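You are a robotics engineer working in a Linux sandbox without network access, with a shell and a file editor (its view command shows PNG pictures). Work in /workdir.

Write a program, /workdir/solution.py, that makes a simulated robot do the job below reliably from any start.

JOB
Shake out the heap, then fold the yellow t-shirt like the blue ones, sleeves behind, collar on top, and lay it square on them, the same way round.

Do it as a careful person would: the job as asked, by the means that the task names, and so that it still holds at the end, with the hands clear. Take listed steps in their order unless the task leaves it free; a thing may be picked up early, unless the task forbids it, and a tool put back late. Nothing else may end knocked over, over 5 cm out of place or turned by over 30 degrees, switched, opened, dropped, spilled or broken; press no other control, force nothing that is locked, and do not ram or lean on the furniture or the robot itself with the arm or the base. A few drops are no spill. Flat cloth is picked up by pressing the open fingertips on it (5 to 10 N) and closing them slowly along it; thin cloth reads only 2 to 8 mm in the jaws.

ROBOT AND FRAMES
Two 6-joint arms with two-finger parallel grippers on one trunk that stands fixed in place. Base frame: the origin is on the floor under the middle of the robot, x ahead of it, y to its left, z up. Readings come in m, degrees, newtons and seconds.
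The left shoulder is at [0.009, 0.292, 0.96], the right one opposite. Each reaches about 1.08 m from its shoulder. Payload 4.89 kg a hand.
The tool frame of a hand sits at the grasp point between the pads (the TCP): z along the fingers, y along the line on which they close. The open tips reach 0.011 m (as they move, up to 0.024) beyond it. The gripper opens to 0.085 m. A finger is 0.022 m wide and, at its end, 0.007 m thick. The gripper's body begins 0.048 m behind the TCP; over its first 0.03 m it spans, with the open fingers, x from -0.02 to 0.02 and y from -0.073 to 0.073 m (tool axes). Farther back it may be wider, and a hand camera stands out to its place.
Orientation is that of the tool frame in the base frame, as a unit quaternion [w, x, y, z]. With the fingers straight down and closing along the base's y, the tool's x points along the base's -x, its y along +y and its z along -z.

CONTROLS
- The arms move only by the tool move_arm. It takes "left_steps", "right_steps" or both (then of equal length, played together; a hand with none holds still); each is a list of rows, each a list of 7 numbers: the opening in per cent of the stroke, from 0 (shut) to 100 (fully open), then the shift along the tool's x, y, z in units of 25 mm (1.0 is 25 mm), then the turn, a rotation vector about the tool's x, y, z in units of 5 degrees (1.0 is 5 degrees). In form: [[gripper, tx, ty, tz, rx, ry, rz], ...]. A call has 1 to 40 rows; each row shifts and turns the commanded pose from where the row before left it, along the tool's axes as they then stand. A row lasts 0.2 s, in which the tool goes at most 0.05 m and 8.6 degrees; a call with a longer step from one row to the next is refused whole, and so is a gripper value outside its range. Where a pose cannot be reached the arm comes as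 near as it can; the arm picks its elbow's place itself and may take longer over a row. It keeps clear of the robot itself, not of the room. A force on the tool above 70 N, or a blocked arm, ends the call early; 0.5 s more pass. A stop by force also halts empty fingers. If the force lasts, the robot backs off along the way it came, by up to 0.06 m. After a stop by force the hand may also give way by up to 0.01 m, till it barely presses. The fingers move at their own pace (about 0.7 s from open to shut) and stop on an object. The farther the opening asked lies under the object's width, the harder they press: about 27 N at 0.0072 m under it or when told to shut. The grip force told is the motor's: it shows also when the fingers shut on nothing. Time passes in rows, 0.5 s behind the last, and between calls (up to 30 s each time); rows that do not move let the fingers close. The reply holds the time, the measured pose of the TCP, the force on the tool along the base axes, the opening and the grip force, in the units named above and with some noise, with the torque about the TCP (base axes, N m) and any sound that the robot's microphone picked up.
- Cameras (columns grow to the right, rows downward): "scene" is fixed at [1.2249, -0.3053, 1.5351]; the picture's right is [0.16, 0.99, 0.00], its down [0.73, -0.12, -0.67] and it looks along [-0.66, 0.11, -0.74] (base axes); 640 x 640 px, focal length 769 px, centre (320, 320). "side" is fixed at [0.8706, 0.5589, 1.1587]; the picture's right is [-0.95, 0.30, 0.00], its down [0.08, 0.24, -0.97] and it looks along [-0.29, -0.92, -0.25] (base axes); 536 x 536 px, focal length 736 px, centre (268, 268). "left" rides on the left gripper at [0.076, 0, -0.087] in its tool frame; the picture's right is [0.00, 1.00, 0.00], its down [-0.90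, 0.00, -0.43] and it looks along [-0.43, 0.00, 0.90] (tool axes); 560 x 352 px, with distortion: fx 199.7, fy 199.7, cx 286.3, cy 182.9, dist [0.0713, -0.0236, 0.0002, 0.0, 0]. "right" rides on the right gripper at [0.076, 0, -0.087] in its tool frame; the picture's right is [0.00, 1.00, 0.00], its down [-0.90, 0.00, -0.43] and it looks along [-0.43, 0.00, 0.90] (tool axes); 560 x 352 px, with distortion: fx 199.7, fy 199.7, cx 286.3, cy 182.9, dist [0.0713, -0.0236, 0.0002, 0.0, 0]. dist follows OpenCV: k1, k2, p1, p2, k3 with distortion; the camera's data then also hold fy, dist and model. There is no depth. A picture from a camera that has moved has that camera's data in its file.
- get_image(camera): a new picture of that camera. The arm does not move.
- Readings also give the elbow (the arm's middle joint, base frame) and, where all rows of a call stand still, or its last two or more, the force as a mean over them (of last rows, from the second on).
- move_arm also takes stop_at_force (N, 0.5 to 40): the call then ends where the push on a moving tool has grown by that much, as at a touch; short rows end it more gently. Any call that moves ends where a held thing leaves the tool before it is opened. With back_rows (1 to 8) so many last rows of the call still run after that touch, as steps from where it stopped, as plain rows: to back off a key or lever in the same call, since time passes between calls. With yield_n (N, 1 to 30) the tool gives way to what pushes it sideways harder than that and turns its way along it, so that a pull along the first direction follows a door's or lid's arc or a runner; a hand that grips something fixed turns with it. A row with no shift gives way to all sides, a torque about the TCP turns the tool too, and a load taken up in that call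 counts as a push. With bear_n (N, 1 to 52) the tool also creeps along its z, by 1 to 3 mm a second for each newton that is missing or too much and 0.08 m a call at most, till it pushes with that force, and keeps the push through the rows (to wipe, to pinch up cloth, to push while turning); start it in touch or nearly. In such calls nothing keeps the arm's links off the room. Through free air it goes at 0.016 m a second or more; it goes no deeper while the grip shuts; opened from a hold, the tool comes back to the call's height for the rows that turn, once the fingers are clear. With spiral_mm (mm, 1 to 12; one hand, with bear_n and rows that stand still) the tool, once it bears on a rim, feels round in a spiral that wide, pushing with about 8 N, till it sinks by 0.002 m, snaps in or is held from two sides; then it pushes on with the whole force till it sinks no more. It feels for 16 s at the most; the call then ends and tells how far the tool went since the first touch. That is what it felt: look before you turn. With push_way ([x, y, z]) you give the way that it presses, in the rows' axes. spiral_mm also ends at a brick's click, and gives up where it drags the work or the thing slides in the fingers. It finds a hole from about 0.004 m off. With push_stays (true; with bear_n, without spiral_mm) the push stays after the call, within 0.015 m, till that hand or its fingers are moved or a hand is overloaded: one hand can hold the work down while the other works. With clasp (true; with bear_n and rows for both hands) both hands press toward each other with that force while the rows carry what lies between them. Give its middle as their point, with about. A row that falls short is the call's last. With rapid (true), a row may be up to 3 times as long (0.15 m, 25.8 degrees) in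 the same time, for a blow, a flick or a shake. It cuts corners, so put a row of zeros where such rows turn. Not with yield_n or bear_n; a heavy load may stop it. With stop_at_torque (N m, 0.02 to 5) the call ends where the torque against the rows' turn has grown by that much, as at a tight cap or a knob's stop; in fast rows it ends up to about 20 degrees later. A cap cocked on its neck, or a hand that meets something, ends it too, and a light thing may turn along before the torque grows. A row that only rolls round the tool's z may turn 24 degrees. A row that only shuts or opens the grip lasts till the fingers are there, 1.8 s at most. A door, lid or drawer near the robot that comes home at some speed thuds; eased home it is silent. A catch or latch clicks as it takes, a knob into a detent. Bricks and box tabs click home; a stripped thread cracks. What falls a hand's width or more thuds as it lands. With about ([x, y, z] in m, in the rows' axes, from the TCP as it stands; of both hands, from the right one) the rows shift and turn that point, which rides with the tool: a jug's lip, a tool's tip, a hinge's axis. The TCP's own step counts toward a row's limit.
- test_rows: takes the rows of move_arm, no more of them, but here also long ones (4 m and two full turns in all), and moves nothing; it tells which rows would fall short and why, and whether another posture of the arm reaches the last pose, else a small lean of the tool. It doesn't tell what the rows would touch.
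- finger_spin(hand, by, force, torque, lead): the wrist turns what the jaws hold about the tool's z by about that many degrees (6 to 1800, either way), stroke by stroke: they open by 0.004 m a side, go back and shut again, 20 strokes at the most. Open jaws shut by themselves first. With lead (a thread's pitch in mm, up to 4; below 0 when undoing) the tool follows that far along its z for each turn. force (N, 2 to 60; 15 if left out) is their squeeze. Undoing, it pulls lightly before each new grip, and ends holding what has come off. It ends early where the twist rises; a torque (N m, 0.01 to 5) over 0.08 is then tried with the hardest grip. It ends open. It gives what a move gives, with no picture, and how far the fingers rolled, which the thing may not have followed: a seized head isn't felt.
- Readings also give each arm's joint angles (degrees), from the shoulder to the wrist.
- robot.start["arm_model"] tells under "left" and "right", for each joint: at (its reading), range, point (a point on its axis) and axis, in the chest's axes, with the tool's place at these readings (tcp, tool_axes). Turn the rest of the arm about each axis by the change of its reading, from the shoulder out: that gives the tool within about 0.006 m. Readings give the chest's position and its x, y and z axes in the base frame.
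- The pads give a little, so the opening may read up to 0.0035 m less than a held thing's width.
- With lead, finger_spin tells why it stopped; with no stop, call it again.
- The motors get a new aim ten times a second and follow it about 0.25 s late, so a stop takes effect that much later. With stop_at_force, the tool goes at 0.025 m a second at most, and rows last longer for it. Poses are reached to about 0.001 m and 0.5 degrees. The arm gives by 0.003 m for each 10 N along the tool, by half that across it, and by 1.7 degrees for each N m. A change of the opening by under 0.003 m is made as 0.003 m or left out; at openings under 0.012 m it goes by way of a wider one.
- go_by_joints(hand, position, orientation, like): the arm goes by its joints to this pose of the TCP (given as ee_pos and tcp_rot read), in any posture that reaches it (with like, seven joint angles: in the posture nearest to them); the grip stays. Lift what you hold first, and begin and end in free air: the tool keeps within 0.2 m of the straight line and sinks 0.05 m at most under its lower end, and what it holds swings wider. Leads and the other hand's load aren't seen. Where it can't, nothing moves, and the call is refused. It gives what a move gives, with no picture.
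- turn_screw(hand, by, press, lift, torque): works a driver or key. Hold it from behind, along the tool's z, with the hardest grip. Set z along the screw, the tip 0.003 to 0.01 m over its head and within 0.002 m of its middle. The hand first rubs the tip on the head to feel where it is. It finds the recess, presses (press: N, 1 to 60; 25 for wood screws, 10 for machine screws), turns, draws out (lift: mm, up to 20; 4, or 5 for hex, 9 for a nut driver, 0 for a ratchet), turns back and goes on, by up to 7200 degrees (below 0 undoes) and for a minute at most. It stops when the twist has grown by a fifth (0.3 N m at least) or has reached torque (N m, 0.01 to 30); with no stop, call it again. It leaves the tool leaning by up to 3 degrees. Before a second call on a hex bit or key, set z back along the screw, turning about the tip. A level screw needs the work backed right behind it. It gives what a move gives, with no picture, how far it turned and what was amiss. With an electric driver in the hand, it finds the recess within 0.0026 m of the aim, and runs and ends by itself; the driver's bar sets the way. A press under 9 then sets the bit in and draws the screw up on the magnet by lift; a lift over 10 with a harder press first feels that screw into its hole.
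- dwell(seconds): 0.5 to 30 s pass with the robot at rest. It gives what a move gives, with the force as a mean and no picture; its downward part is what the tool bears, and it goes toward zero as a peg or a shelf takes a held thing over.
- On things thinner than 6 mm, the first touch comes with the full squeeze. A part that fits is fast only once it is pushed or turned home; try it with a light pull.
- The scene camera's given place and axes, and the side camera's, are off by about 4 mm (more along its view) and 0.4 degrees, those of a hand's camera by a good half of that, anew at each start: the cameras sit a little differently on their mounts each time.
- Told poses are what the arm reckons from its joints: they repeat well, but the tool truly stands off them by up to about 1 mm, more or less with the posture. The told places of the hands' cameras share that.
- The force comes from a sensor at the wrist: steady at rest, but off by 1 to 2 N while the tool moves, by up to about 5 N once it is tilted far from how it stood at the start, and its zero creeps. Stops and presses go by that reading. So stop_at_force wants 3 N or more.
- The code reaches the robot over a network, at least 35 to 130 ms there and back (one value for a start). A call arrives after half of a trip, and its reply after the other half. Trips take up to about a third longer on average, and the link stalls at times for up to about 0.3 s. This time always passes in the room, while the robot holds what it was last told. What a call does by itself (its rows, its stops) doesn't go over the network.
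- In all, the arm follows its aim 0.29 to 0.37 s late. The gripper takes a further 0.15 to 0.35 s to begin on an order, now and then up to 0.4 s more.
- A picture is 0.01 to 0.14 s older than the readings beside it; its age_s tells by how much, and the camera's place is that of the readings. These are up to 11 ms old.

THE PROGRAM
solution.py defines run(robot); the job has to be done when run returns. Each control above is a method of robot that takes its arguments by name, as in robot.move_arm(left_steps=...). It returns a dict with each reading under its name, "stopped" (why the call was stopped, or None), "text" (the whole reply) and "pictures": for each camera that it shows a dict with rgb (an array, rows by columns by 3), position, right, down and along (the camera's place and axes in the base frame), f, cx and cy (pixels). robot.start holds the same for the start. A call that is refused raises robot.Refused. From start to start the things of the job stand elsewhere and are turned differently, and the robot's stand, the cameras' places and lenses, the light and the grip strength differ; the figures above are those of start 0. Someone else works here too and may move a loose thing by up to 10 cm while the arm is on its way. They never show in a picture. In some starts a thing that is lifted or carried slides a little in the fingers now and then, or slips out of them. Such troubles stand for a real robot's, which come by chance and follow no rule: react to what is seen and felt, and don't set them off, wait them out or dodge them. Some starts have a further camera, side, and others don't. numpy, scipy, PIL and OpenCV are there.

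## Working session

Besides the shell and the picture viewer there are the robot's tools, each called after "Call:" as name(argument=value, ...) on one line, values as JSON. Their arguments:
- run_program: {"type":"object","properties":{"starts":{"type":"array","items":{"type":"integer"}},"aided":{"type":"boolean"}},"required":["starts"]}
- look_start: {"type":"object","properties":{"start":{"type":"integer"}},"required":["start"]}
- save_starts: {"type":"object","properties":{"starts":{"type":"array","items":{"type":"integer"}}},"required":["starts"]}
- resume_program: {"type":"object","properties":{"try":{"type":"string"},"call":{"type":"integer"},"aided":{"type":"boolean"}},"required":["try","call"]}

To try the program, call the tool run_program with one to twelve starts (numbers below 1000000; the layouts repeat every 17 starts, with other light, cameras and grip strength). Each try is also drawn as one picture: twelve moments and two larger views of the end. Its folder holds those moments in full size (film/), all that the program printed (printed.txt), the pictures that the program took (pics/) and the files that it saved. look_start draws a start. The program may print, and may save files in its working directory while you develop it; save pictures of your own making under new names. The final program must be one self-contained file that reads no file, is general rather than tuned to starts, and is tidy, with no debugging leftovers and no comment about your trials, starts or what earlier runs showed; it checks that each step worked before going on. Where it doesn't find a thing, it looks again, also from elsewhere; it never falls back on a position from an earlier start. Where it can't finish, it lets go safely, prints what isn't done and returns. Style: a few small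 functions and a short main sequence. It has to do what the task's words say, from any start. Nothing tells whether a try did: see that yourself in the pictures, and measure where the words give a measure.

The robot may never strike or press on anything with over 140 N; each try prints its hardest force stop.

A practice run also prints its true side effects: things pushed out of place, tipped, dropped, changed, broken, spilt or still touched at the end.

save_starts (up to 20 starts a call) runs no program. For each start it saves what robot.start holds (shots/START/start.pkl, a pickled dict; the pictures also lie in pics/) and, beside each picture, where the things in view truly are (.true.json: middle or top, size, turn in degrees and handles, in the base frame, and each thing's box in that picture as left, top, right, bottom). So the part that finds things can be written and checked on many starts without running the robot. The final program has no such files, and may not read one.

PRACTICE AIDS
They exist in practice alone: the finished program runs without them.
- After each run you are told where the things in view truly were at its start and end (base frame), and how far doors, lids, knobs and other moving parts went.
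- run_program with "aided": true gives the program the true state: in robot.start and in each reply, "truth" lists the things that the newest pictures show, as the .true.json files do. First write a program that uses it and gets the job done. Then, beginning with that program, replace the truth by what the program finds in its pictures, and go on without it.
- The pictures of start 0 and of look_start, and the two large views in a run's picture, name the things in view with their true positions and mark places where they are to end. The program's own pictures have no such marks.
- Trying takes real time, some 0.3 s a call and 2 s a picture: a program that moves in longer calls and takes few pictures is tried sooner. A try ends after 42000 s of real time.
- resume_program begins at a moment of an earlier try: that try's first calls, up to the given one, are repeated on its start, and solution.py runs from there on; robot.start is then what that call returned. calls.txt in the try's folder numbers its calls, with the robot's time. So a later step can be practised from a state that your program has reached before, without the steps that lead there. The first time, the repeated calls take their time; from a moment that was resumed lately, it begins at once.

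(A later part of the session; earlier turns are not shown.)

```bash
cd /workdir/dev; for r in 518709 90365 16807 731648 360981 884704; do echo == $r; grep -E "^(layout|area|corners|missed|trouble|flat|hem end|band)" ../runs/027_start$r/log.txt | cut -c1-230; done; cat views.py; cat flats.py | head -40
```

```text
== 518709
layout 5 {'askew': 1, 'twice': 1, 'flat': 1} [0.799, 0.076, 0.503, 0.166] [0.799, 0.076, 0.503, 0.166]
area 0.030992 hem False
corners None ({'at': array([0.703, 0.145]), 'inward': array([ 0.77 , -0.638]), 'likeness': np.float64(0.8726012840060563)}, {'at': array([ 0.881, -0.026]), 'inward': array([-0.254,  0.967]), 'likeness': np.float64(0.94919819549784
area 0.09554 hem True
flat [array([0.357, 0.5  ])] [-1. -0.] 0.2835555403932266 0.7685936443542934
hem end 0.755 0
area 0.14432399999999998 hem True
flat [] [-1.    -0.017] 0.4354431043835674 1.0
band {'middle': array([0.575, 0.495]), 'along': array([1.   , 0.017]), 'length': np.float64(0.4296407750987923), 'width': np.float64(0.16683020267396387), 'widths': array([0.16 , 0.16 , 0.158, 0.16 , 0.162, 0.164, 0.166, 0.168, 0.
missed test askew
band {'middle': array([0.504, 0.484]), 'along': array([ 0.995, -0.097]), 'length': np.float64(0.31382721678766196), 'width': np.float64(0.18961621268277046), 'widths': array([0.188, 0.196, 0.196, 0.18 , 0.18 , 0.18 , 0.18 , 0.18 ,
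trouble the sides are not folded in evenly
area 0.053652 hem False
corners near ({'at': array([0.362, 0.568]), 'inward': array([ 0.73 , -0.683]), 'likeness': np.float64(0.05934483256310449)}, {'at': array([0.358, 0.427]), 'inward': array([0.615, 0.788]), 'likeness': np.float64(0.08272763977500364
area 0.059472 hem False
corners left ({'at': array([0.32 , 0.561]), 'inward': array([ 0.945, -0.326]), 'likeness': np.float64(0.1758463256842362)}, {'at': array([0.434, 0.4  ]), 'inward': array([-0.116,  0.993]), 'likeness': np.float64(0.6644659315183268
area 0.107904 hem True
flat [] [-0.982 -0.191] 0.3834090645966297 0.8284313725490197
hem end 0.755 0
area 0.106264 hem True
flat [] [-0.999  0.035] 0.38634580436733273 0.9763353617308993
hem end 0.755 0
area 0.10839199999999999 hem True
flat [] [-1. -0.] 0.3839132362297806 0.9638269100743746
corners right ({'at': array([0.774, 0.361]), 'inward': array([-0.597,  0.802]), 'likeness': np.float64(0.7336321277600977)}, {'at': array([0.434, 0.354]), 'inward': array([0.58 , 0.815]), 'likeness': np.float64(0.8668495426887717)
area 0.09495999999999999 hem False
corners left ({'at': array([0.349, 0.661]), 'inward': array([ 0.6, -0.8]), 'likeness': np.float64(0.8922475741867347)}, {'at': array([0.625, 0.357]), 'inward': array([-0.547,  0.837]), 'likeness': np.float64(0.3213210530243484)})
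area 0.078496 hem False
corners near ({'at': array([0.358, 0.725]), 'inward': array([ 0.427, -0.904]), 'likeness': np.float64(0.7960120640647569)}, {'at': array([0.367, 0.276]), 'inward': array([0.247, 0.969]), 'likeness': np.float64(0.2238084991116998)}
area 0.075956 hem False
corners left ({'at': array([0.362, 0.73 ]), 'inward': array([ 0.101, -0.995]), 'likeness': np.float64(0.4192498218662188)}, {'at': array([0.483, 0.297]), 'inward': array([-0.607,  0.795]), 'likeness': np.float64(0.6612935896418751
area 0.062556 hem False
corners right ({'at': array([0.592, 0.541]), 'inward': array([-0.988, -0.157]), 'likeness': np.float64(0.9776537652390956)}, {'at': array([0.363, 0.276]), 'inward': array([0.259, 0.966]), 'likeness': np.float64(0.20432356475610053
trouble the shirt would not lie flat
== 90365
layout 10 {'drop': 'right', 'flat': 1} [0.816, -0.246, 0.478, -0.235] [0.816, -0.246, 0.478, -0.235]
area 0.0306 hem False
corners None ({'at': array([ 0.761, -0.14 ]), 'inward': array([ 0.417, -0.909]), 'likeness': np.float64(0.9252578827652242)}, {'at': array([ 0.847, -0.368]), 'inward': array([0.175, 0.984]), 'likeness': np.float64(0.98509505017598
area 0.09598 hem True
flat [array([0.354, 0.18 ])] [-0.999 -0.035] 0.2856300234134803 0.7723123732251521
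hem end 0.755 0
missed test drop
area 0.025935999999999997 hem False
corners None ({'at': array([0.558, 0.43 ]), 'inward': array([ 0.132, -0.991]), 'likeness': np.float64(0.5454085282544762)}, {'at': array([0.672, 0.276]), 'inward': array([-0.996,  0.088]), 'likeness': np.float64(0.9306391575351046
area 0.09298 hem False
corners near ({'at': array([0.356, 0.434]), 'inward': array([ 0.062, -0.998]), 'likeness': np.float64(0.2819759065426903)}, {'at': array([ 0.372, -0.031]), 'inward': array([-0.319,  0.948]), 'likeness': np.float64(0.34702130655589
area 0.093668 hem False
corners left ({'at': array([0.346, 0.422]), 'inward': array([ 0.198, -0.98 ]), 'likeness': np.float64(0.8089036306263214)}, {'at': array([0.598, 0.304]), 'inward': array([-0.75 , -0.662]), 'likeness': np.float64(0.1273526715195926
area 0.091916 hem True
flat [] [-0.982  0.191] 0.3334930557944334 0.75
hem end 0.755 0
area 0.11697199999999999 hem True
flat [] [-0.999 -0.052] 0.3826401807500501 0.9567275185936444
hem end 0.755 0
area 0.118756 hem True
flat [] [-0.999 -0.035] 0.3838601115808851 0.9773495605138607
corners right ({'at': array([0.784, 0.055]), 'inward': array([-0.779,  0.627]), 'likeness': np.float64(0.19263217632190965)}, {'at': array([0.439, 0.032]), 'inward': array([0.897, 0.442]), 'likeness': np.float64(0.4207546453932525
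missed the cloth slipped out of the fingers
area 0.02324 hem False
corners None ({'at': array([0.739, 0.188]), 'inward': array([ 0.111, -0.994]), 'likeness': np.float64(0.19281435243321873)}, {'at': array([0.718, 0.012]), 'inward': array([0.057, 0.998]), 'likeness': np.float64(0.11432564371082503
trouble the shirt would not lie flat
== 16807
layout 11 {'drop': 'right', 'flat': 1} [0.779, 0.046, 0.499, -0.011] [0.779, 0.046, 0.499, -0.011]
area 0.030723999999999998 hem False
corners None ({'at': array([0.693, 0.125]), 'inward': array([ 0.661, -0.75 ]), 'likeness': np.float64(0.5745799156979651)}, {'at': array([ 0.853, -0.058]), 'inward': array([-0.19 ,  0.982]), 'likeness': np.float64(0.94984258517602
area 0.09114799999999999 hem True
flat [array([0.351, 0.322])] [-0.996  0.087] 0.27511967325458914 0.7366463826910075
hem end 0.755 0
missed test drop
area 0.026539999999999998 hem False
corners None ({'at': array([0.527, 0.56 ]), 'inward': array([ 0.273, -0.962]), 'likeness': np.float64(0.5300931794640605)}, {'at': array([0.603, 0.368]), 'inward': array([0.077, 0.997]), 'likeness': np.float64(0.1546516176427734)}
area 0.047327999999999995 hem False
corners near ({'at': array([0.348, 0.504]), 'inward': array([ 0.165, -0.986]), 'likeness': np.float64(0.9391705192068771)}, {'at': array([0.367, 0.142]), 'inward': array([-0.318,  0.948]), 'likeness': np.float64(0.8618873027164192
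area 0.111312 hem False
corners left ({'at': array([0.336, 0.537]), 'inward': array([ 0.464, -0.886]), 'likeness': np.float64(0.680055933664297)}, {'at': array([0.534, 0.509]), 'inward': array([-0.564, -0.826]), 'likeness': np.float64(0.1502259373374069)
area 0.066212 hem True
flat [] [-0.996  0.087] 0.2979803468087618 0.652974983096687
hem end 0.755 0
area 0.071612 hem False
corners right ({'at': array([0.781, 0.484]), 'inward': array([-0.517, -0.856]), 'likeness': np.float64(0.7270605992948556)}, {'at': array([0.487, 0.225]), 'inward': array([0.737, 0.676]), 'likeness': np.float64(0.33424355751507057
area 0.109424 hem False
corners left ({'at': array([0.345, 0.542]), 'inward': array([ 0.398, -0.917]), 'likeness': np.float64(0.8750402993710851)}, {'at': array([0.63, 0.48]), 'inward': array([-0.74 , -0.673]), 'likeness': np.float64(0.8318904613584408)}
area 0.089904 hem False
corners near ({'at': array([0.366, 0.494]), 'inward': array([-0.045, -0.999]), 'likeness': np.float64(0.22093868358901306)}, {'at': array([0.343, 0.224]), 'inward': array([0.863, 0.505]), 'likeness': np.float64(0.5973992897650005)
trouble the shirt would not lie flat
== 731648
layout 2 {'drop': 'left', 'flat': 1} [0.677, -0.077, 0.432, 0.054] [0.677, -0.077, 0.432, 0.054]
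area 0.030476 hem False
corners None ({'at': array([0.593, 0.009]), 'inward': array([ 0.613, -0.79 ]), 'likeness': np.float64(0.5230593051215178)}, {'at': array([ 0.744, -0.186]), 'inward': array([-0.111,  0.994]), 'likeness': np.float64(0.98656823262117
area 0.098296 hem True
flat [array([0.368, 0.415])] [-1.    -0.017] 0.28325595785949137 0.7611561866125761
hem end 0.755 0
missed test drop
area 0.028863999999999997 hem False
corners None ({'at': array([0.509, 0.34 ]), 'inward': array([ 0.954, -0.3  ]), 'likeness': np.float64(0.785748920774027)}, {'at': array([0.726, 0.33 ]), 'inward': array([-0.991, -0.135]), 'likeness': np.float64(0.3755027334903929)
area 0.073264 hem False
corners near ({'at': array([0.332, 0.592]), 'inward': array([ 0.922, -0.386]), 'likeness': np.float64(0.21268685364461862)}, {'at': array([0.348, 0.262]), 'inward': array([0.54 , 0.842]), 'likeness': np.float64(0.8682856891412285)
missed the cloth slipped out of the fingers
area 0.030119999999999997 hem False
corners None ({'at': array([0.333, 0.408]), 'inward': array([ 0.111, -0.994]), 'likeness': np.float64(0.3301834381332899)}, {'at': array([0.388, 0.21 ]), 'inward': array([0.393, 0.92 ]), 'likeness': np.float64(0.9939485891353029)}
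area 0.08580399999999999 hem True
flat [] [-1. -0.] 0.29609787005089905 0.769945909398242
hem end 0.755 0
area 0.121836 hem True
flat [] [-1.     0.017] 0.4574930947619007 0.9709263015551048
missed the fingers shut on nothing
area 0.120768 hem True
flat [] [-0.999  0.035] 0.4616135841349742 0.9731237322515213
missed the fingers shut on nothing
area 0.11882 hem True
flat [] [-1. -0.] 0.44758079745234425 0.9683908045977011
hem end 0.755 0
missed the cloth slipped out of the fingers
trouble the shirt would not lie flat
== 360981
layout 3 {'shakedrop': 'right', 'flat': 1} [0.758, -0.036, 0.497, 0.073] [0.758, -0.036, 0.497, 0.073]
area 0.030704 hem False
corners None ({'at': array([0.683, 0.057]), 'inward': array([ 0.625, -0.781]), 'likeness': np.float64(0.683120247513805)}, {'at': array([ 0.806, -0.153]), 'inward': array([-0.016,  1.   ]), 'likeness': np.float64(0.952833474309727
missed test drop
area 0.027188 hem False
corners None ({'at': array([0.671, 0.102]), 'inward': array([ 0.152, -0.988]), 'likeness': np.float64(0.6574656621450072)}, {'at': array([ 0.762, -0.11 ]), 'inward': array([-0.192,  0.981]), 'likeness': np.float64(0.25440078450767
missed the cloth slipped out of the fingers
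area 0.0231 hem False
corners None ({'at': array([0.683, 0.152]), 'inward': array([ 0.06 , -0.998]), 'likeness': np.float64(0.45890747724193437)}, {'at': array([ 0.635, -0.046]), 'inward': array([0.624, 0.781]), 'likeness': np.float64(0.985004462245035
missed the cloth slipped out of the fingers
area 0.0248 hem False
corners None ({'at': array([0.587, 0.022]), 'inward': array([ 0.997, -0.08 ]), 'likeness': np.float64(0.5755621885262676)}, {'at': array([ 0.743, -0.091]), 'inward': array([-0.307,  0.952]), 'likeness': np.float64(0.68273330055009
missed the cloth slipped out of the fingers
area 0.026667999999999997 hem False
corners None ({'at': array([0.638, 0.094]), 'inward': array([ 0.132, -0.991]), 'likeness': np.float64(0.29938590528941167)}, {'at': array([ 0.7  , -0.066]), 'inward': array([-0.999,  0.033]), 'likeness': np.float64(0.0775930256716
area 0.044899999999999995 hem True
flat [] [-0.799 -0.602] 0.19999535558713707 0.4156524678837052
hem end 0.755 0
area 0.1037 hem False
corners near ({'at': array([0.344, 0.497]), 'inward': array([ 0.91 , -0.415]), 'likeness': np.float64(0.9065700551945459)}, {'at': array([0.464, 0.31 ]), 'inward': array([0.493, 0.87 ]), 'likeness': np.float64(0.13783213675314177)
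missed the cloth slipped out of the fingers
area 0.025224 hem False
corners left ({'at': array([0.35 , 0.543]), 'inward': array([ 0.732, -0.681]), 'likeness': np.float64(0.0377212612471233)}, {'at': array([0.491, 0.419]), 'inward': array([-0.784,  0.621]), 'likeness': np.float64(0.5789694819995522
area 0.059292 hem True
flat [] [-0.946 -0.326] 0.21995115498241063 0.49543610547667344
hem end 0.755 0
trouble the shirt would not lie flat
== 884704
layout 7 {'shakedrop': 'left', 'flat': 1} [0.693, -0.268, 0.383, -0.181] [0.693, -0.268, 0.383, -0.181]
area 0.030572 hem False
corners None ({'at': array([ 0.628, -0.165]), 'inward': array([ 0.482, -0.876]), 'likeness': np.float64(0.9234241024625156)}, {'at': array([ 0.733, -0.386]), 'inward': array([0.093, 0.996]), 'likeness': np.float64(0.97287459223094
missed test drop
area 0.026088 hem False
corners None ({'at': array([ 0.848, -0.331]), 'inward': array([-0.982,  0.188]), 'likeness': np.float64(0.5863302469626781)}, {'at': array([ 0.648, -0.343]), 'inward': array([0.68 , 0.733]), 'likeness': np.float64(0.07847889171879
area 0.093276 hem False
corners near ({'at': array([0.339, 0.4  ]), 'inward': array([ 0.585, -0.811]), 'likeness': np.float64(0.6062095954064539)}, {'at': array([ 0.353, -0.018]), 'inward': array([0.35 , 0.937]), 'likeness': np.float64(0.3547062166234158
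area 0.09705599999999999 hem False
corners left ({'at': array([0.334, 0.404]), 'inward': array([ 0.697, -0.717]), 'likeness': np.float64(0.8772903772689912)}, {'at': array([0.636, 0.077]), 'inward': array([-0.95 ,  0.312]), 'likeness': np.float64(0.8488701101484166
area 0.083572 hem False
corners right ({'at': array([0.619, 0.107]), 'inward': array([-0.771,  0.637]), 'likeness': np.float64(0.5126409063633389)}, {'at': array([ 0.364, -0.025]), 'inward': array([0.204, 0.979]), 'likeness': np.float64(0.184039224626565
area 0.087168 hem True
flat [] [-0.995  0.105] 0.308478194748928 0.7792427315753888
hem end 0.755 0
area 0.115716 hem True
flat [array([0.515, 0.293])] [-0.999  0.035] 0.3993566718339395 0.9927315753887762
hem end 0.755 0
area 0.126824 hem True
flat [array([0.515, 0.278])] [-1.     0.017] 0.40176390983197363 0.9984787018255578
corners left ({'at': array([0.603, 0.404]), 'inward': array([-0.809, -0.588]), 'likeness': np.float64(0.05701152020330653)}, {'at': array([0.783, 0.349]), 'inward': array([-0.475, -0.88 ]), 'likeness': np.float64(0.897459636609272
area 0.057255999999999994 hem False
corners near ({'at': array([0.383, 0.323]), 'inward': array([-0.492, -0.871]), 'likeness': np.float64(0.9839905023558582)}, {'at': array([0.329, 0.134]), 'inward': array([0.981, 0.192]), 'likeness': np.float64(0.17117643225167695)
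trouble the shirt would not lie flat
import sys,glob,os,json,subprocess
# views.py out run first n : the high views after the cloth was moved
out,run,first,n=sys.argv[1],sys.argv[2],int(sys.argv[3]),int(sys.argv[4])
fs=sorted(glob.glob(f'/workdir/runs/{run}/pics/*.png'))
P=[(int(os.path.basename(f)[:3]),os.path.basename(f)[4:-4],json.load(open(f[:-3]+'json'))['position'][2]) for f in fs]
high=[p[0] for p in P if p[1]=='left' and p[2]>1.25 and p[0]>0]
keep=[k for i,k in enumerate(high) if i and k-high[i-1]>4][first:first+n]
subprocess.run(['python','/workdir/dev/sheet.py',out,str(n),os.environ.get('SZ','260'),f"{run}:"+",".join(f"{k}@0.745@0.3" for k in keep)])
import sys,glob,os,json,subprocess,re
# flats.py out run... : the flat shirt before the first flap
out=sys.argv[1]; items=[]
for run in sys.argv[2:]:
    fs=sorted(glob.glob(f'/workdir/runs/{run}/pics/*.png'))
    P=[(int(os.path.basename(f)[:3]),os.path.basename(f)[4:-4],json.load(open(f[:-3]+'json'))['position'][2]) for f in fs]
    high=[p[0] for p in P if p[1]=='left' and p[2]>1.25 and p[0]>0]
    k=[b for a,b in zip(high,high[1:]) if b-a==2]
    items.append(f"{run}:{k[0] if k else high[-1]}@0.745@0.27")
subprocess.run(['python','/workdir/dev/sheet.py',out,os.environ.get('N','4'),os.environ.get('SZ','420')]+items)
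```

```bash
cd /workdir/dev; for r in 518709 90365 16807 731648 360981 884704; do SZ=200 python views.py /tmp/v_$r.png 027_start$r $([ $r = 518709 ] && echo 9 || echo 0) 10; done; python - <<'E'
from PIL import Image
ims=[Image.open(f'/tmp/v_{r}.png') for r in (518709,90365,16807,731648,360981,884704)]
W=max(i.width for i in ims); H=sum(i.height for i in ims)
o=Image.new('RGB',(W,H)); y=0
for i in ims: o.paste(i,(0,y)); y+=i.height
o.save('/tmp/rec.png'); print(o.size)
E
```

```text
(2000, 1200)
```

View /tmp/rec.png

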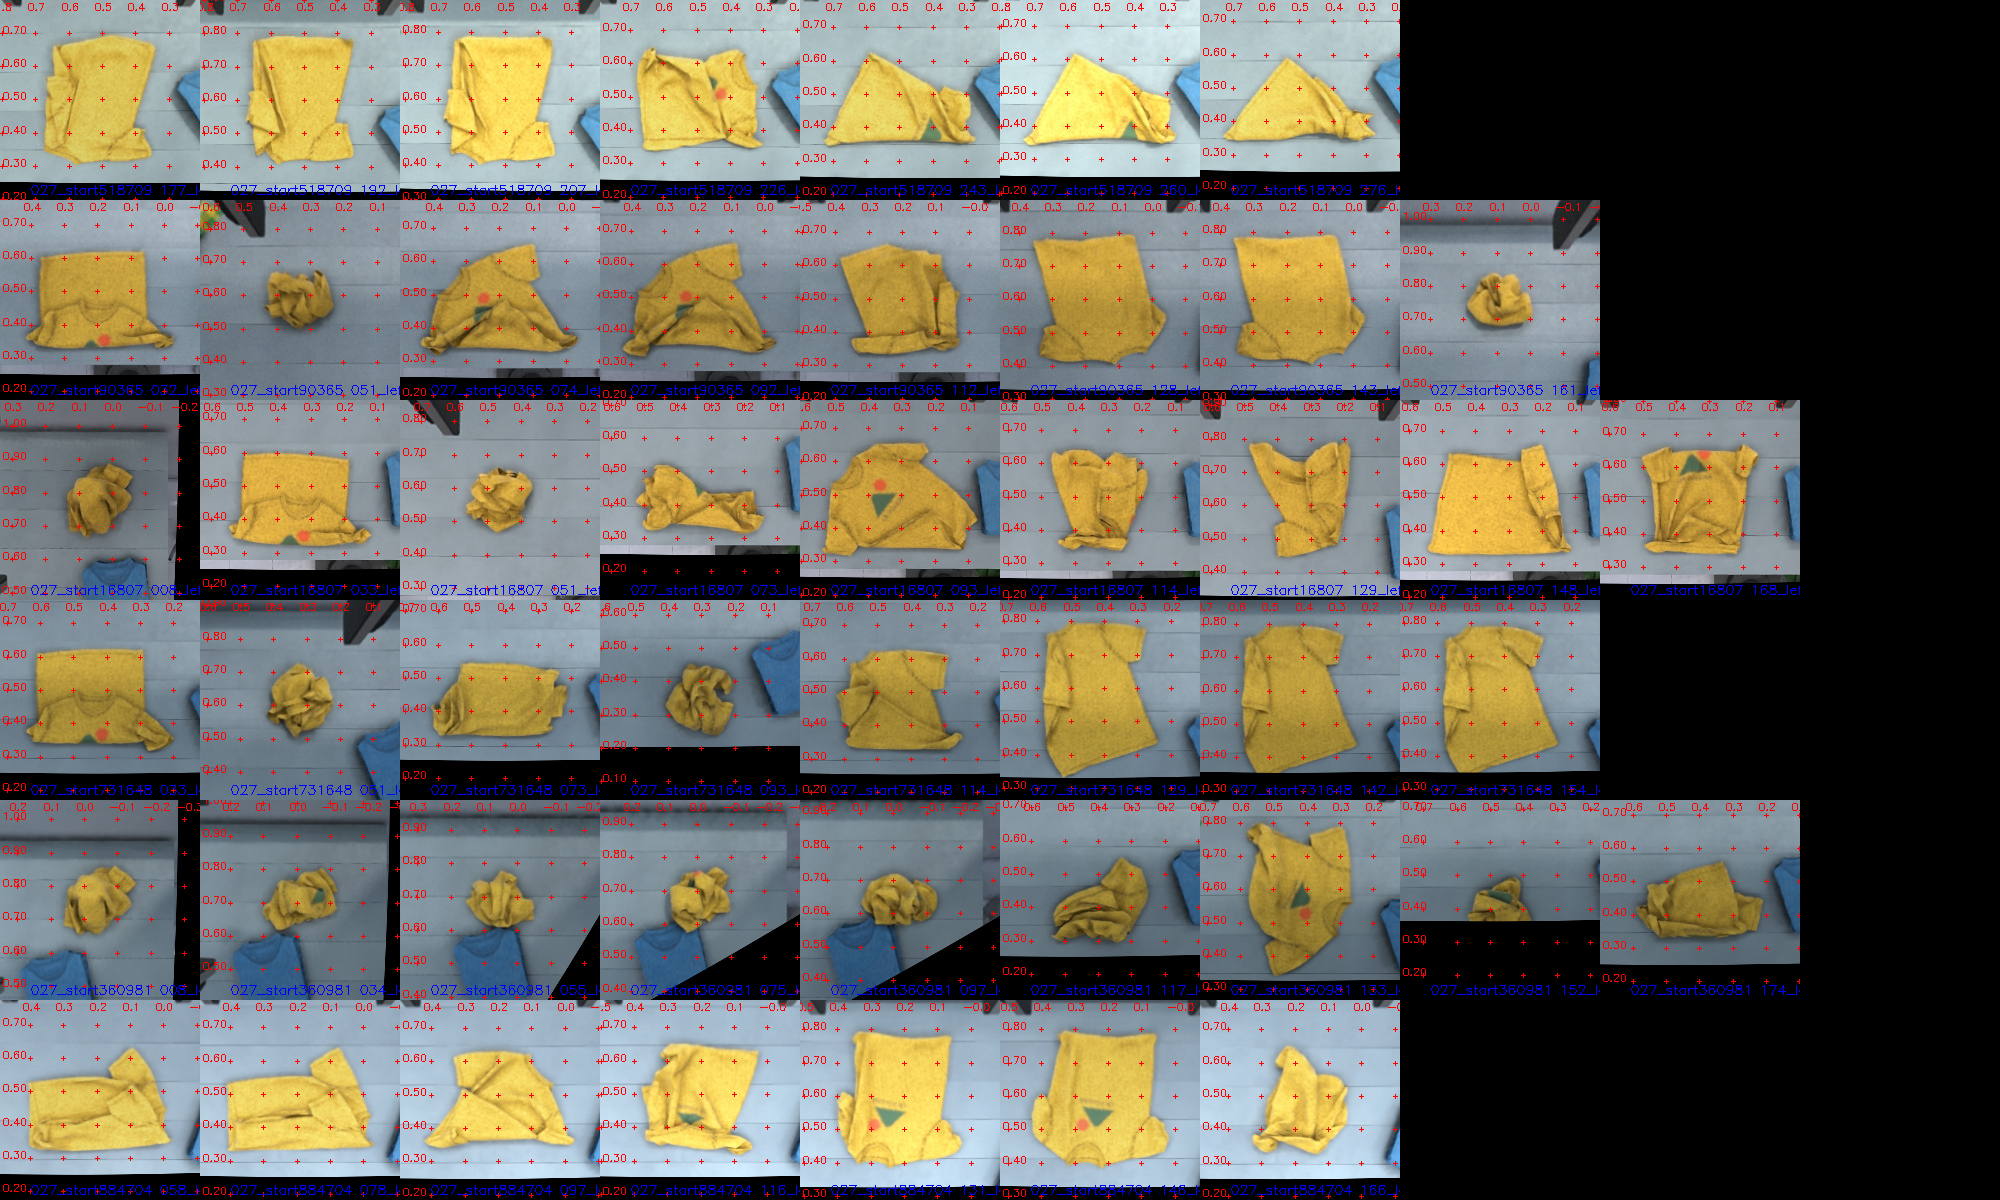

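```bash
cd /workdir/dev; for r in 90365 731648 360981; do echo == $r; grep -B6 -E "^missed the" ../runs/027_start$r/log.txt | grep -v -E "truth|pic|changed" | cut -c1-260; done
```

```text
== 90365
[ 6472s  229.1]  5r l:[0.766, 0.077, 0.744] y-39 l[0, 0] w34.8 F[1.1, 0.0, 3.1] r:[0.466, 0.039, 0.744] y26 l[0, 0] w34.4 F[-0.1, -0.2, 0.3] 
[ 6583s  231.0]  6r l:[0.763, 0.073, 0.745] y-39 l[0, 0] w6.8 F[1.1, 1.1, 6.2] r:[0.465, 0.043, 0.743] y26 l[0, 0] w5.1 F[-0.3, -0.5, 5.6] 
[ 6744s  234.0] 12r l:[0.687, 0.154, 1.068] y-1 l[0, 0] w5.5 F[0.3, -0.4, 0.1] r:[0.528, 0.045, 1.066] y45 l[0, 4] w4.4 F[0.2, -0.7, -0.8] 
[ 6895s  237.2] 12r l:[0.6, 0.351, 1.178] y90 l[0, 0] w3.6 F[0.5, -0.4, -0.4] r:[0.599, 0.051, 1.178] y90 l[0, 0] w4.0 F[-0.2, 1.4, -0.5] 
[ 6966s  238.8]  5r l:[0.601, 0.38, 1.178] y90 l[0, 0] w3.6 F[0.8, 0.3, 0.1] r:[0.6, 0.02, 1.178] y90 l[0, 0] w0.0 F[0.2, -0.1, 0.2] stopped in row 4 (right hand): the held thing left the tool; the commanded pose is now the measured one stopped in row 4 (right
missed the cloth slipped out of the fingers
== 731648
[ 3793s  118.7]  5r l:[0.355, 0.577, 0.744] y-23 l[0, 0] w34.7 F[1.5, -0.7, 4.4] r:[0.367, 0.282, 0.744] y57 l[0, 0] w34.3 F[-0.1, -1.6, 5.8] 
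[ 3928s  121.2]  6r l:[0.356, 0.582, 0.744] y-23 l[0, 0] w6.3 F[0.1, -1.0, 5.4] r:[0.364, 0.284, 0.745] y57 l[0, 0] w6.3 F[-0.2, 0.5, 7.4] 
[ 4050s  123.8]  8r l:[0.438, 0.581, 1.039] y-30 l[0, 0] w5.9 F[0.0, -0.6, -0.9] r:[0.441, 0.284, 1.038] y61 l[1, 2] w5.3 F[-0.6, 0.1, -1.0] 
[ 4151s  126.1]  8r l:[0.6, 0.572, 1.179] y-90 l[0, 0] w5.6 F[-0.4, -0.5, -0.4] r:[0.6, 0.276, 1.178] y90 l[12, 18] w3.5 F[-0.1, 0.4, -1.3] 
[ 4255s  129.0]  4r l:[0.6, 0.607, 1.178] y-90 l[0, 0] w0.0 F[0.7, -0.4, -0.3] r:[0.6, 0.242, 1.178] y90 l[12, 18] w3.2 F[0.2, 0.5, -1.5] stopped in row 3 (left hand): the held thing left the tool; the commanded pose is now the measured one stopped in row 3 (l
missed the cloth slipped out of the fingers
--
[ 6708s  213.5]  4r l:[0.752, 0.559, 0.745] y-91 l[0, 0] w30.1 F[0.0, -0.3, 3.4] r:[0.769, 0.295, 0.747] y-111 l[9, 23] w30.4 F[-0.3, 0.7, -0.5] 
[ 6810s  215.4]  6r l:[0.739, 0.559, 0.745] y-91 l[0, 0] w0.7 F[1.2, 0.3, 6.2] r:[0.759, 0.303, 0.746] y-111 l[9, 23] w5.3 F[1.3, -0.4, 7.9] 
[ 6981s  219.1]  7r l:[0.739, 0.559, 0.802] y-91 l[0, 0] w39.9 F[0.1, -0.4, 0.1] r:[0.758, 0.302, 0.801] y-111 l[9, 23] w39.9 F[-0.1, 0.7, -1.1] 
missed the fingers shut on nothing
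--
[ 7049s  231.9]  4r l:[0.746, 0.559, 0.744] y-92 l[0, 0] w30.1 F[-0.1, -0.6, 5.4] r:[0.76, 0.304, 0.746] y-102 l[5, 24] w30.4 F[-0.5, 0.3, 0.8] 
[ 7131s  233.8]  6r l:[0.734, 0.559, 0.744] y-92 l[0, 0] w0.7 F[2.3, -0.2, 6.1] r:[0.748, 0.31, 0.747] y-102 l[5, 24] w4.9 F[1.5, -0.5, 5.6] 
[ 7239s  236.9]  7r l:[0.732, 0.559, 0.802] y-92 l[0, 0] w39.5 F[0.5, -0.7, 0.3] r:[0.747, 0.309, 0.802] y-102 l[5, 24] w39.9 F[-0.3, 0.6, -1.8] 
missed the fingers shut on nothing
--
[ 7390s  252.2]  6r l:[0.728, 0.561, 0.744] y-90 l[0, 0] w1.8 F[2.3, -0.3, 7.5] r:[0.737, 0.312, 0.747] y-100 l[4, 25] w4.6 F[1.6, -0.1, 5.7] 
hem end 0.755 0
[ 7492s  255.5]  8r l:[0.577, 0.546, 1.037] y-90 l[0, 0] w1.8 F[0.5, -0.4, 0.2] r:[0.576, 0.299, 1.033] y-100 l[5, 11] w4.6 F[-0.1, 0.1, -1.0] 
[ 7575s  258.4]  7r l:[0.314, 0.546, 1.208] y-92 l[0, 0] w1.8 F[0.4, 0.0, -0.2] r:[0.312, 0.299, 1.205] y-102 l[0, 6] w4.6 F[0.0, 0.0, -1.2] 
[ 7632s  260.6]  7r l:[0.473, 0.547, 0.998] y-92 l[0, 0] w1.8 F[0.8, -0.6, 0.6] r:[0.472, 0.298, 0.997] y-102 l[5, 2] w4.6 F[-0.1, -0.3, 0.1] 
[ 7716s  263.5]  7r l:[0.696, 0.551, 0.774] y-92 l[0, 0] w0.0 F[0.1, -0.8, 0.6] r:[0.696, 0.298, 0.774] y-102 l[12, 6] w4.6 F[0.1, 0.3, -0.1] 
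missed the cloth slipped out of the fingers
== 360981
[ 1481s   63.5]  5r l:[0.671, 0.073, 0.745] y-81 l[0, 0] w34.3 F[0.1, 0.0, 6.2] r:[0.762, -0.082, 0.744] y-79 l[0, 0] w34.3 F[-0.4, -0.3, 3.5] 
[ 1657s   66.3]  6r l:[0.676, 0.074, 0.747] y-81 l[0, 0] w4.1 F[-0.2, 0.3, 6.4] r:[0.757, -0.083, 0.744] y-79 l[0, 0] w7.6 F[-0.5, 0.5, 6.8] 
[ 1806s   69.3] 10r l:[0.642, 0.197, 1.062] y-83 l[0, 0] w4.1 F[0.3, -0.4, -0.3] r:[0.688, 0.01, 1.06] y-82 l[3, 4] w6.7 F[0.2, -0.1, -0.7] 
[ 1901s   71.8]  9r l:[0.599, 0.565, 1.177] y-90 l[0, 0] w4.1 F[0.2, -0.8, -0.4] r:[0.6, 0.288, 1.177] y-90 l[12, 18] w6.7 F[0.2, 0.2, 0.2] 
missed the cloth slipped out of the fingers
--
[ 2986s  100.3]  5r l:[0.681, 0.124, 0.745] y-87 l[0, 0] w34.0 F[0.4, -0.1, 2.2] r:[0.657, -0.027, 0.746] y61 l[0, 0] w34.8 F[-1.4, -0.5, 8.0] 
[ 3184s  102.6]  6r l:[0.686, 0.124, 0.745] y-87 l[0, 0] w2.4 F[-0.5, 0.4, 7.4] r:[0.653, -0.025, 0.747] y61 l[0, 0] w6.7 F[-0.6, -0.9, 5.5] 
[ 3358s  106.2]  9r l:[0.651, 0.209, 1.052] y-87 l[0, 0] w1.9 F[-0.3, -0.1, 0.0] r:[0.631, 0.041, 1.055] y69 l[4, 4] w3.2 F[-0.5, -0.2, -0.1] 
[ 3458s  108.8]  8r l:[0.598, 0.55, 1.177] y-90 l[0, 0] w0.0 F[0.0, -0.6, 0.0] r:[0.599, 0.299, 1.178] y100 l[18, 18] w3.2 F[0.2, -0.3, -0.9] stopped in row 8 (left hand): the held thing left the tool; the commanded pose is now the measured one stopped in row 
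missed the cloth slipped out of the fingers
--
   infeasible 0.0007 {'left': array([0.611, 0.012, 0.753]), 'right': array([ 0.737, -0.053,  0.745])}
[ 4295s  138.5]  6r l:[0.609, 0.017, 0.751] y15 l[-39, -11] w5.1 F[-2.9, -1.4, 8.6] r:[0.732, -0.055, 0.745] y108 l[-2, 5] w7.6 F[-2.1, -1.2, 7.2] 
[ 4556s  141.5] 10r l:[0.604, 0.15, 1.067] y-6 l[-29, -8] w4.3 F[-2.1, 0.0, 1.0] r:[0.674, 0.036, 1.061] y103 l[4, 9] w6.5 F[-0.4, -0.2, -0.2] 
[ 4778s  144.1]  9r l:[0.596, 0.546, 1.18] y-70 l[0, 0] w4.1 F[0.3, -0.2, -0.5] r:[0.601, 0.305, 1.178] y90 l[18, 18] w6.5 F[0.7, -1.0, 0.1] 
missed the cloth slipped out of the fingers
--
[ 8004s  239.4]  5r l:[0.366, 0.48, 0.743] y-25 l[0, 0] w34.3 F[0.2, -0.1, 0.7] r:[0.483, 0.333, 0.743] y60 l[0, 0] w34.0 F[-0.6, 0.3, 0.3] 
[ 8091s  242.1]  6r l:[0.369, 0.484, 0.742] y-25 l[0, 0] w4.3 F[0.8, -0.8, 4.7] r:[0.478, 0.336, 0.742] y60 l[0, 0] w4.9 F[-0.4, 0.0, 6.9] 
[ 8176s  244.5]  8r l:[0.445, 0.487, 1.038] y-32 l[0, 0] w4.3 F[0.0, -0.3, -0.3] r:[0.518, 0.333, 1.036] y64 l[2, 8] w4.3 F[0.3, -0.2, 0.1] 
[ 8258s  246.9]  8r l:[0.6, 0.518, 1.179] y-90 l[0, 0] w4.1 F[0.2, -1.9, 0.0] r:[0.6, 0.33, 1.177] y90 l[18, 24] w4.3 F[1.2, 1.1, -0.2] 
[ 8317s  248.5]  6r l:[0.599, 0.541, 1.179] y-90 l[0, 0] w4.1 F[0.6, -0.2, -0.4] r:[0.6, 0.306, 1.176] y90 l[18, 24] w0.0 F[0.6, -0.6, 0.3] stopped in row 3 (right hand): the held thing left the tool; the commanded pose is now the measured one stopped in row 3
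missed the cloth slipped out of the fingers
```

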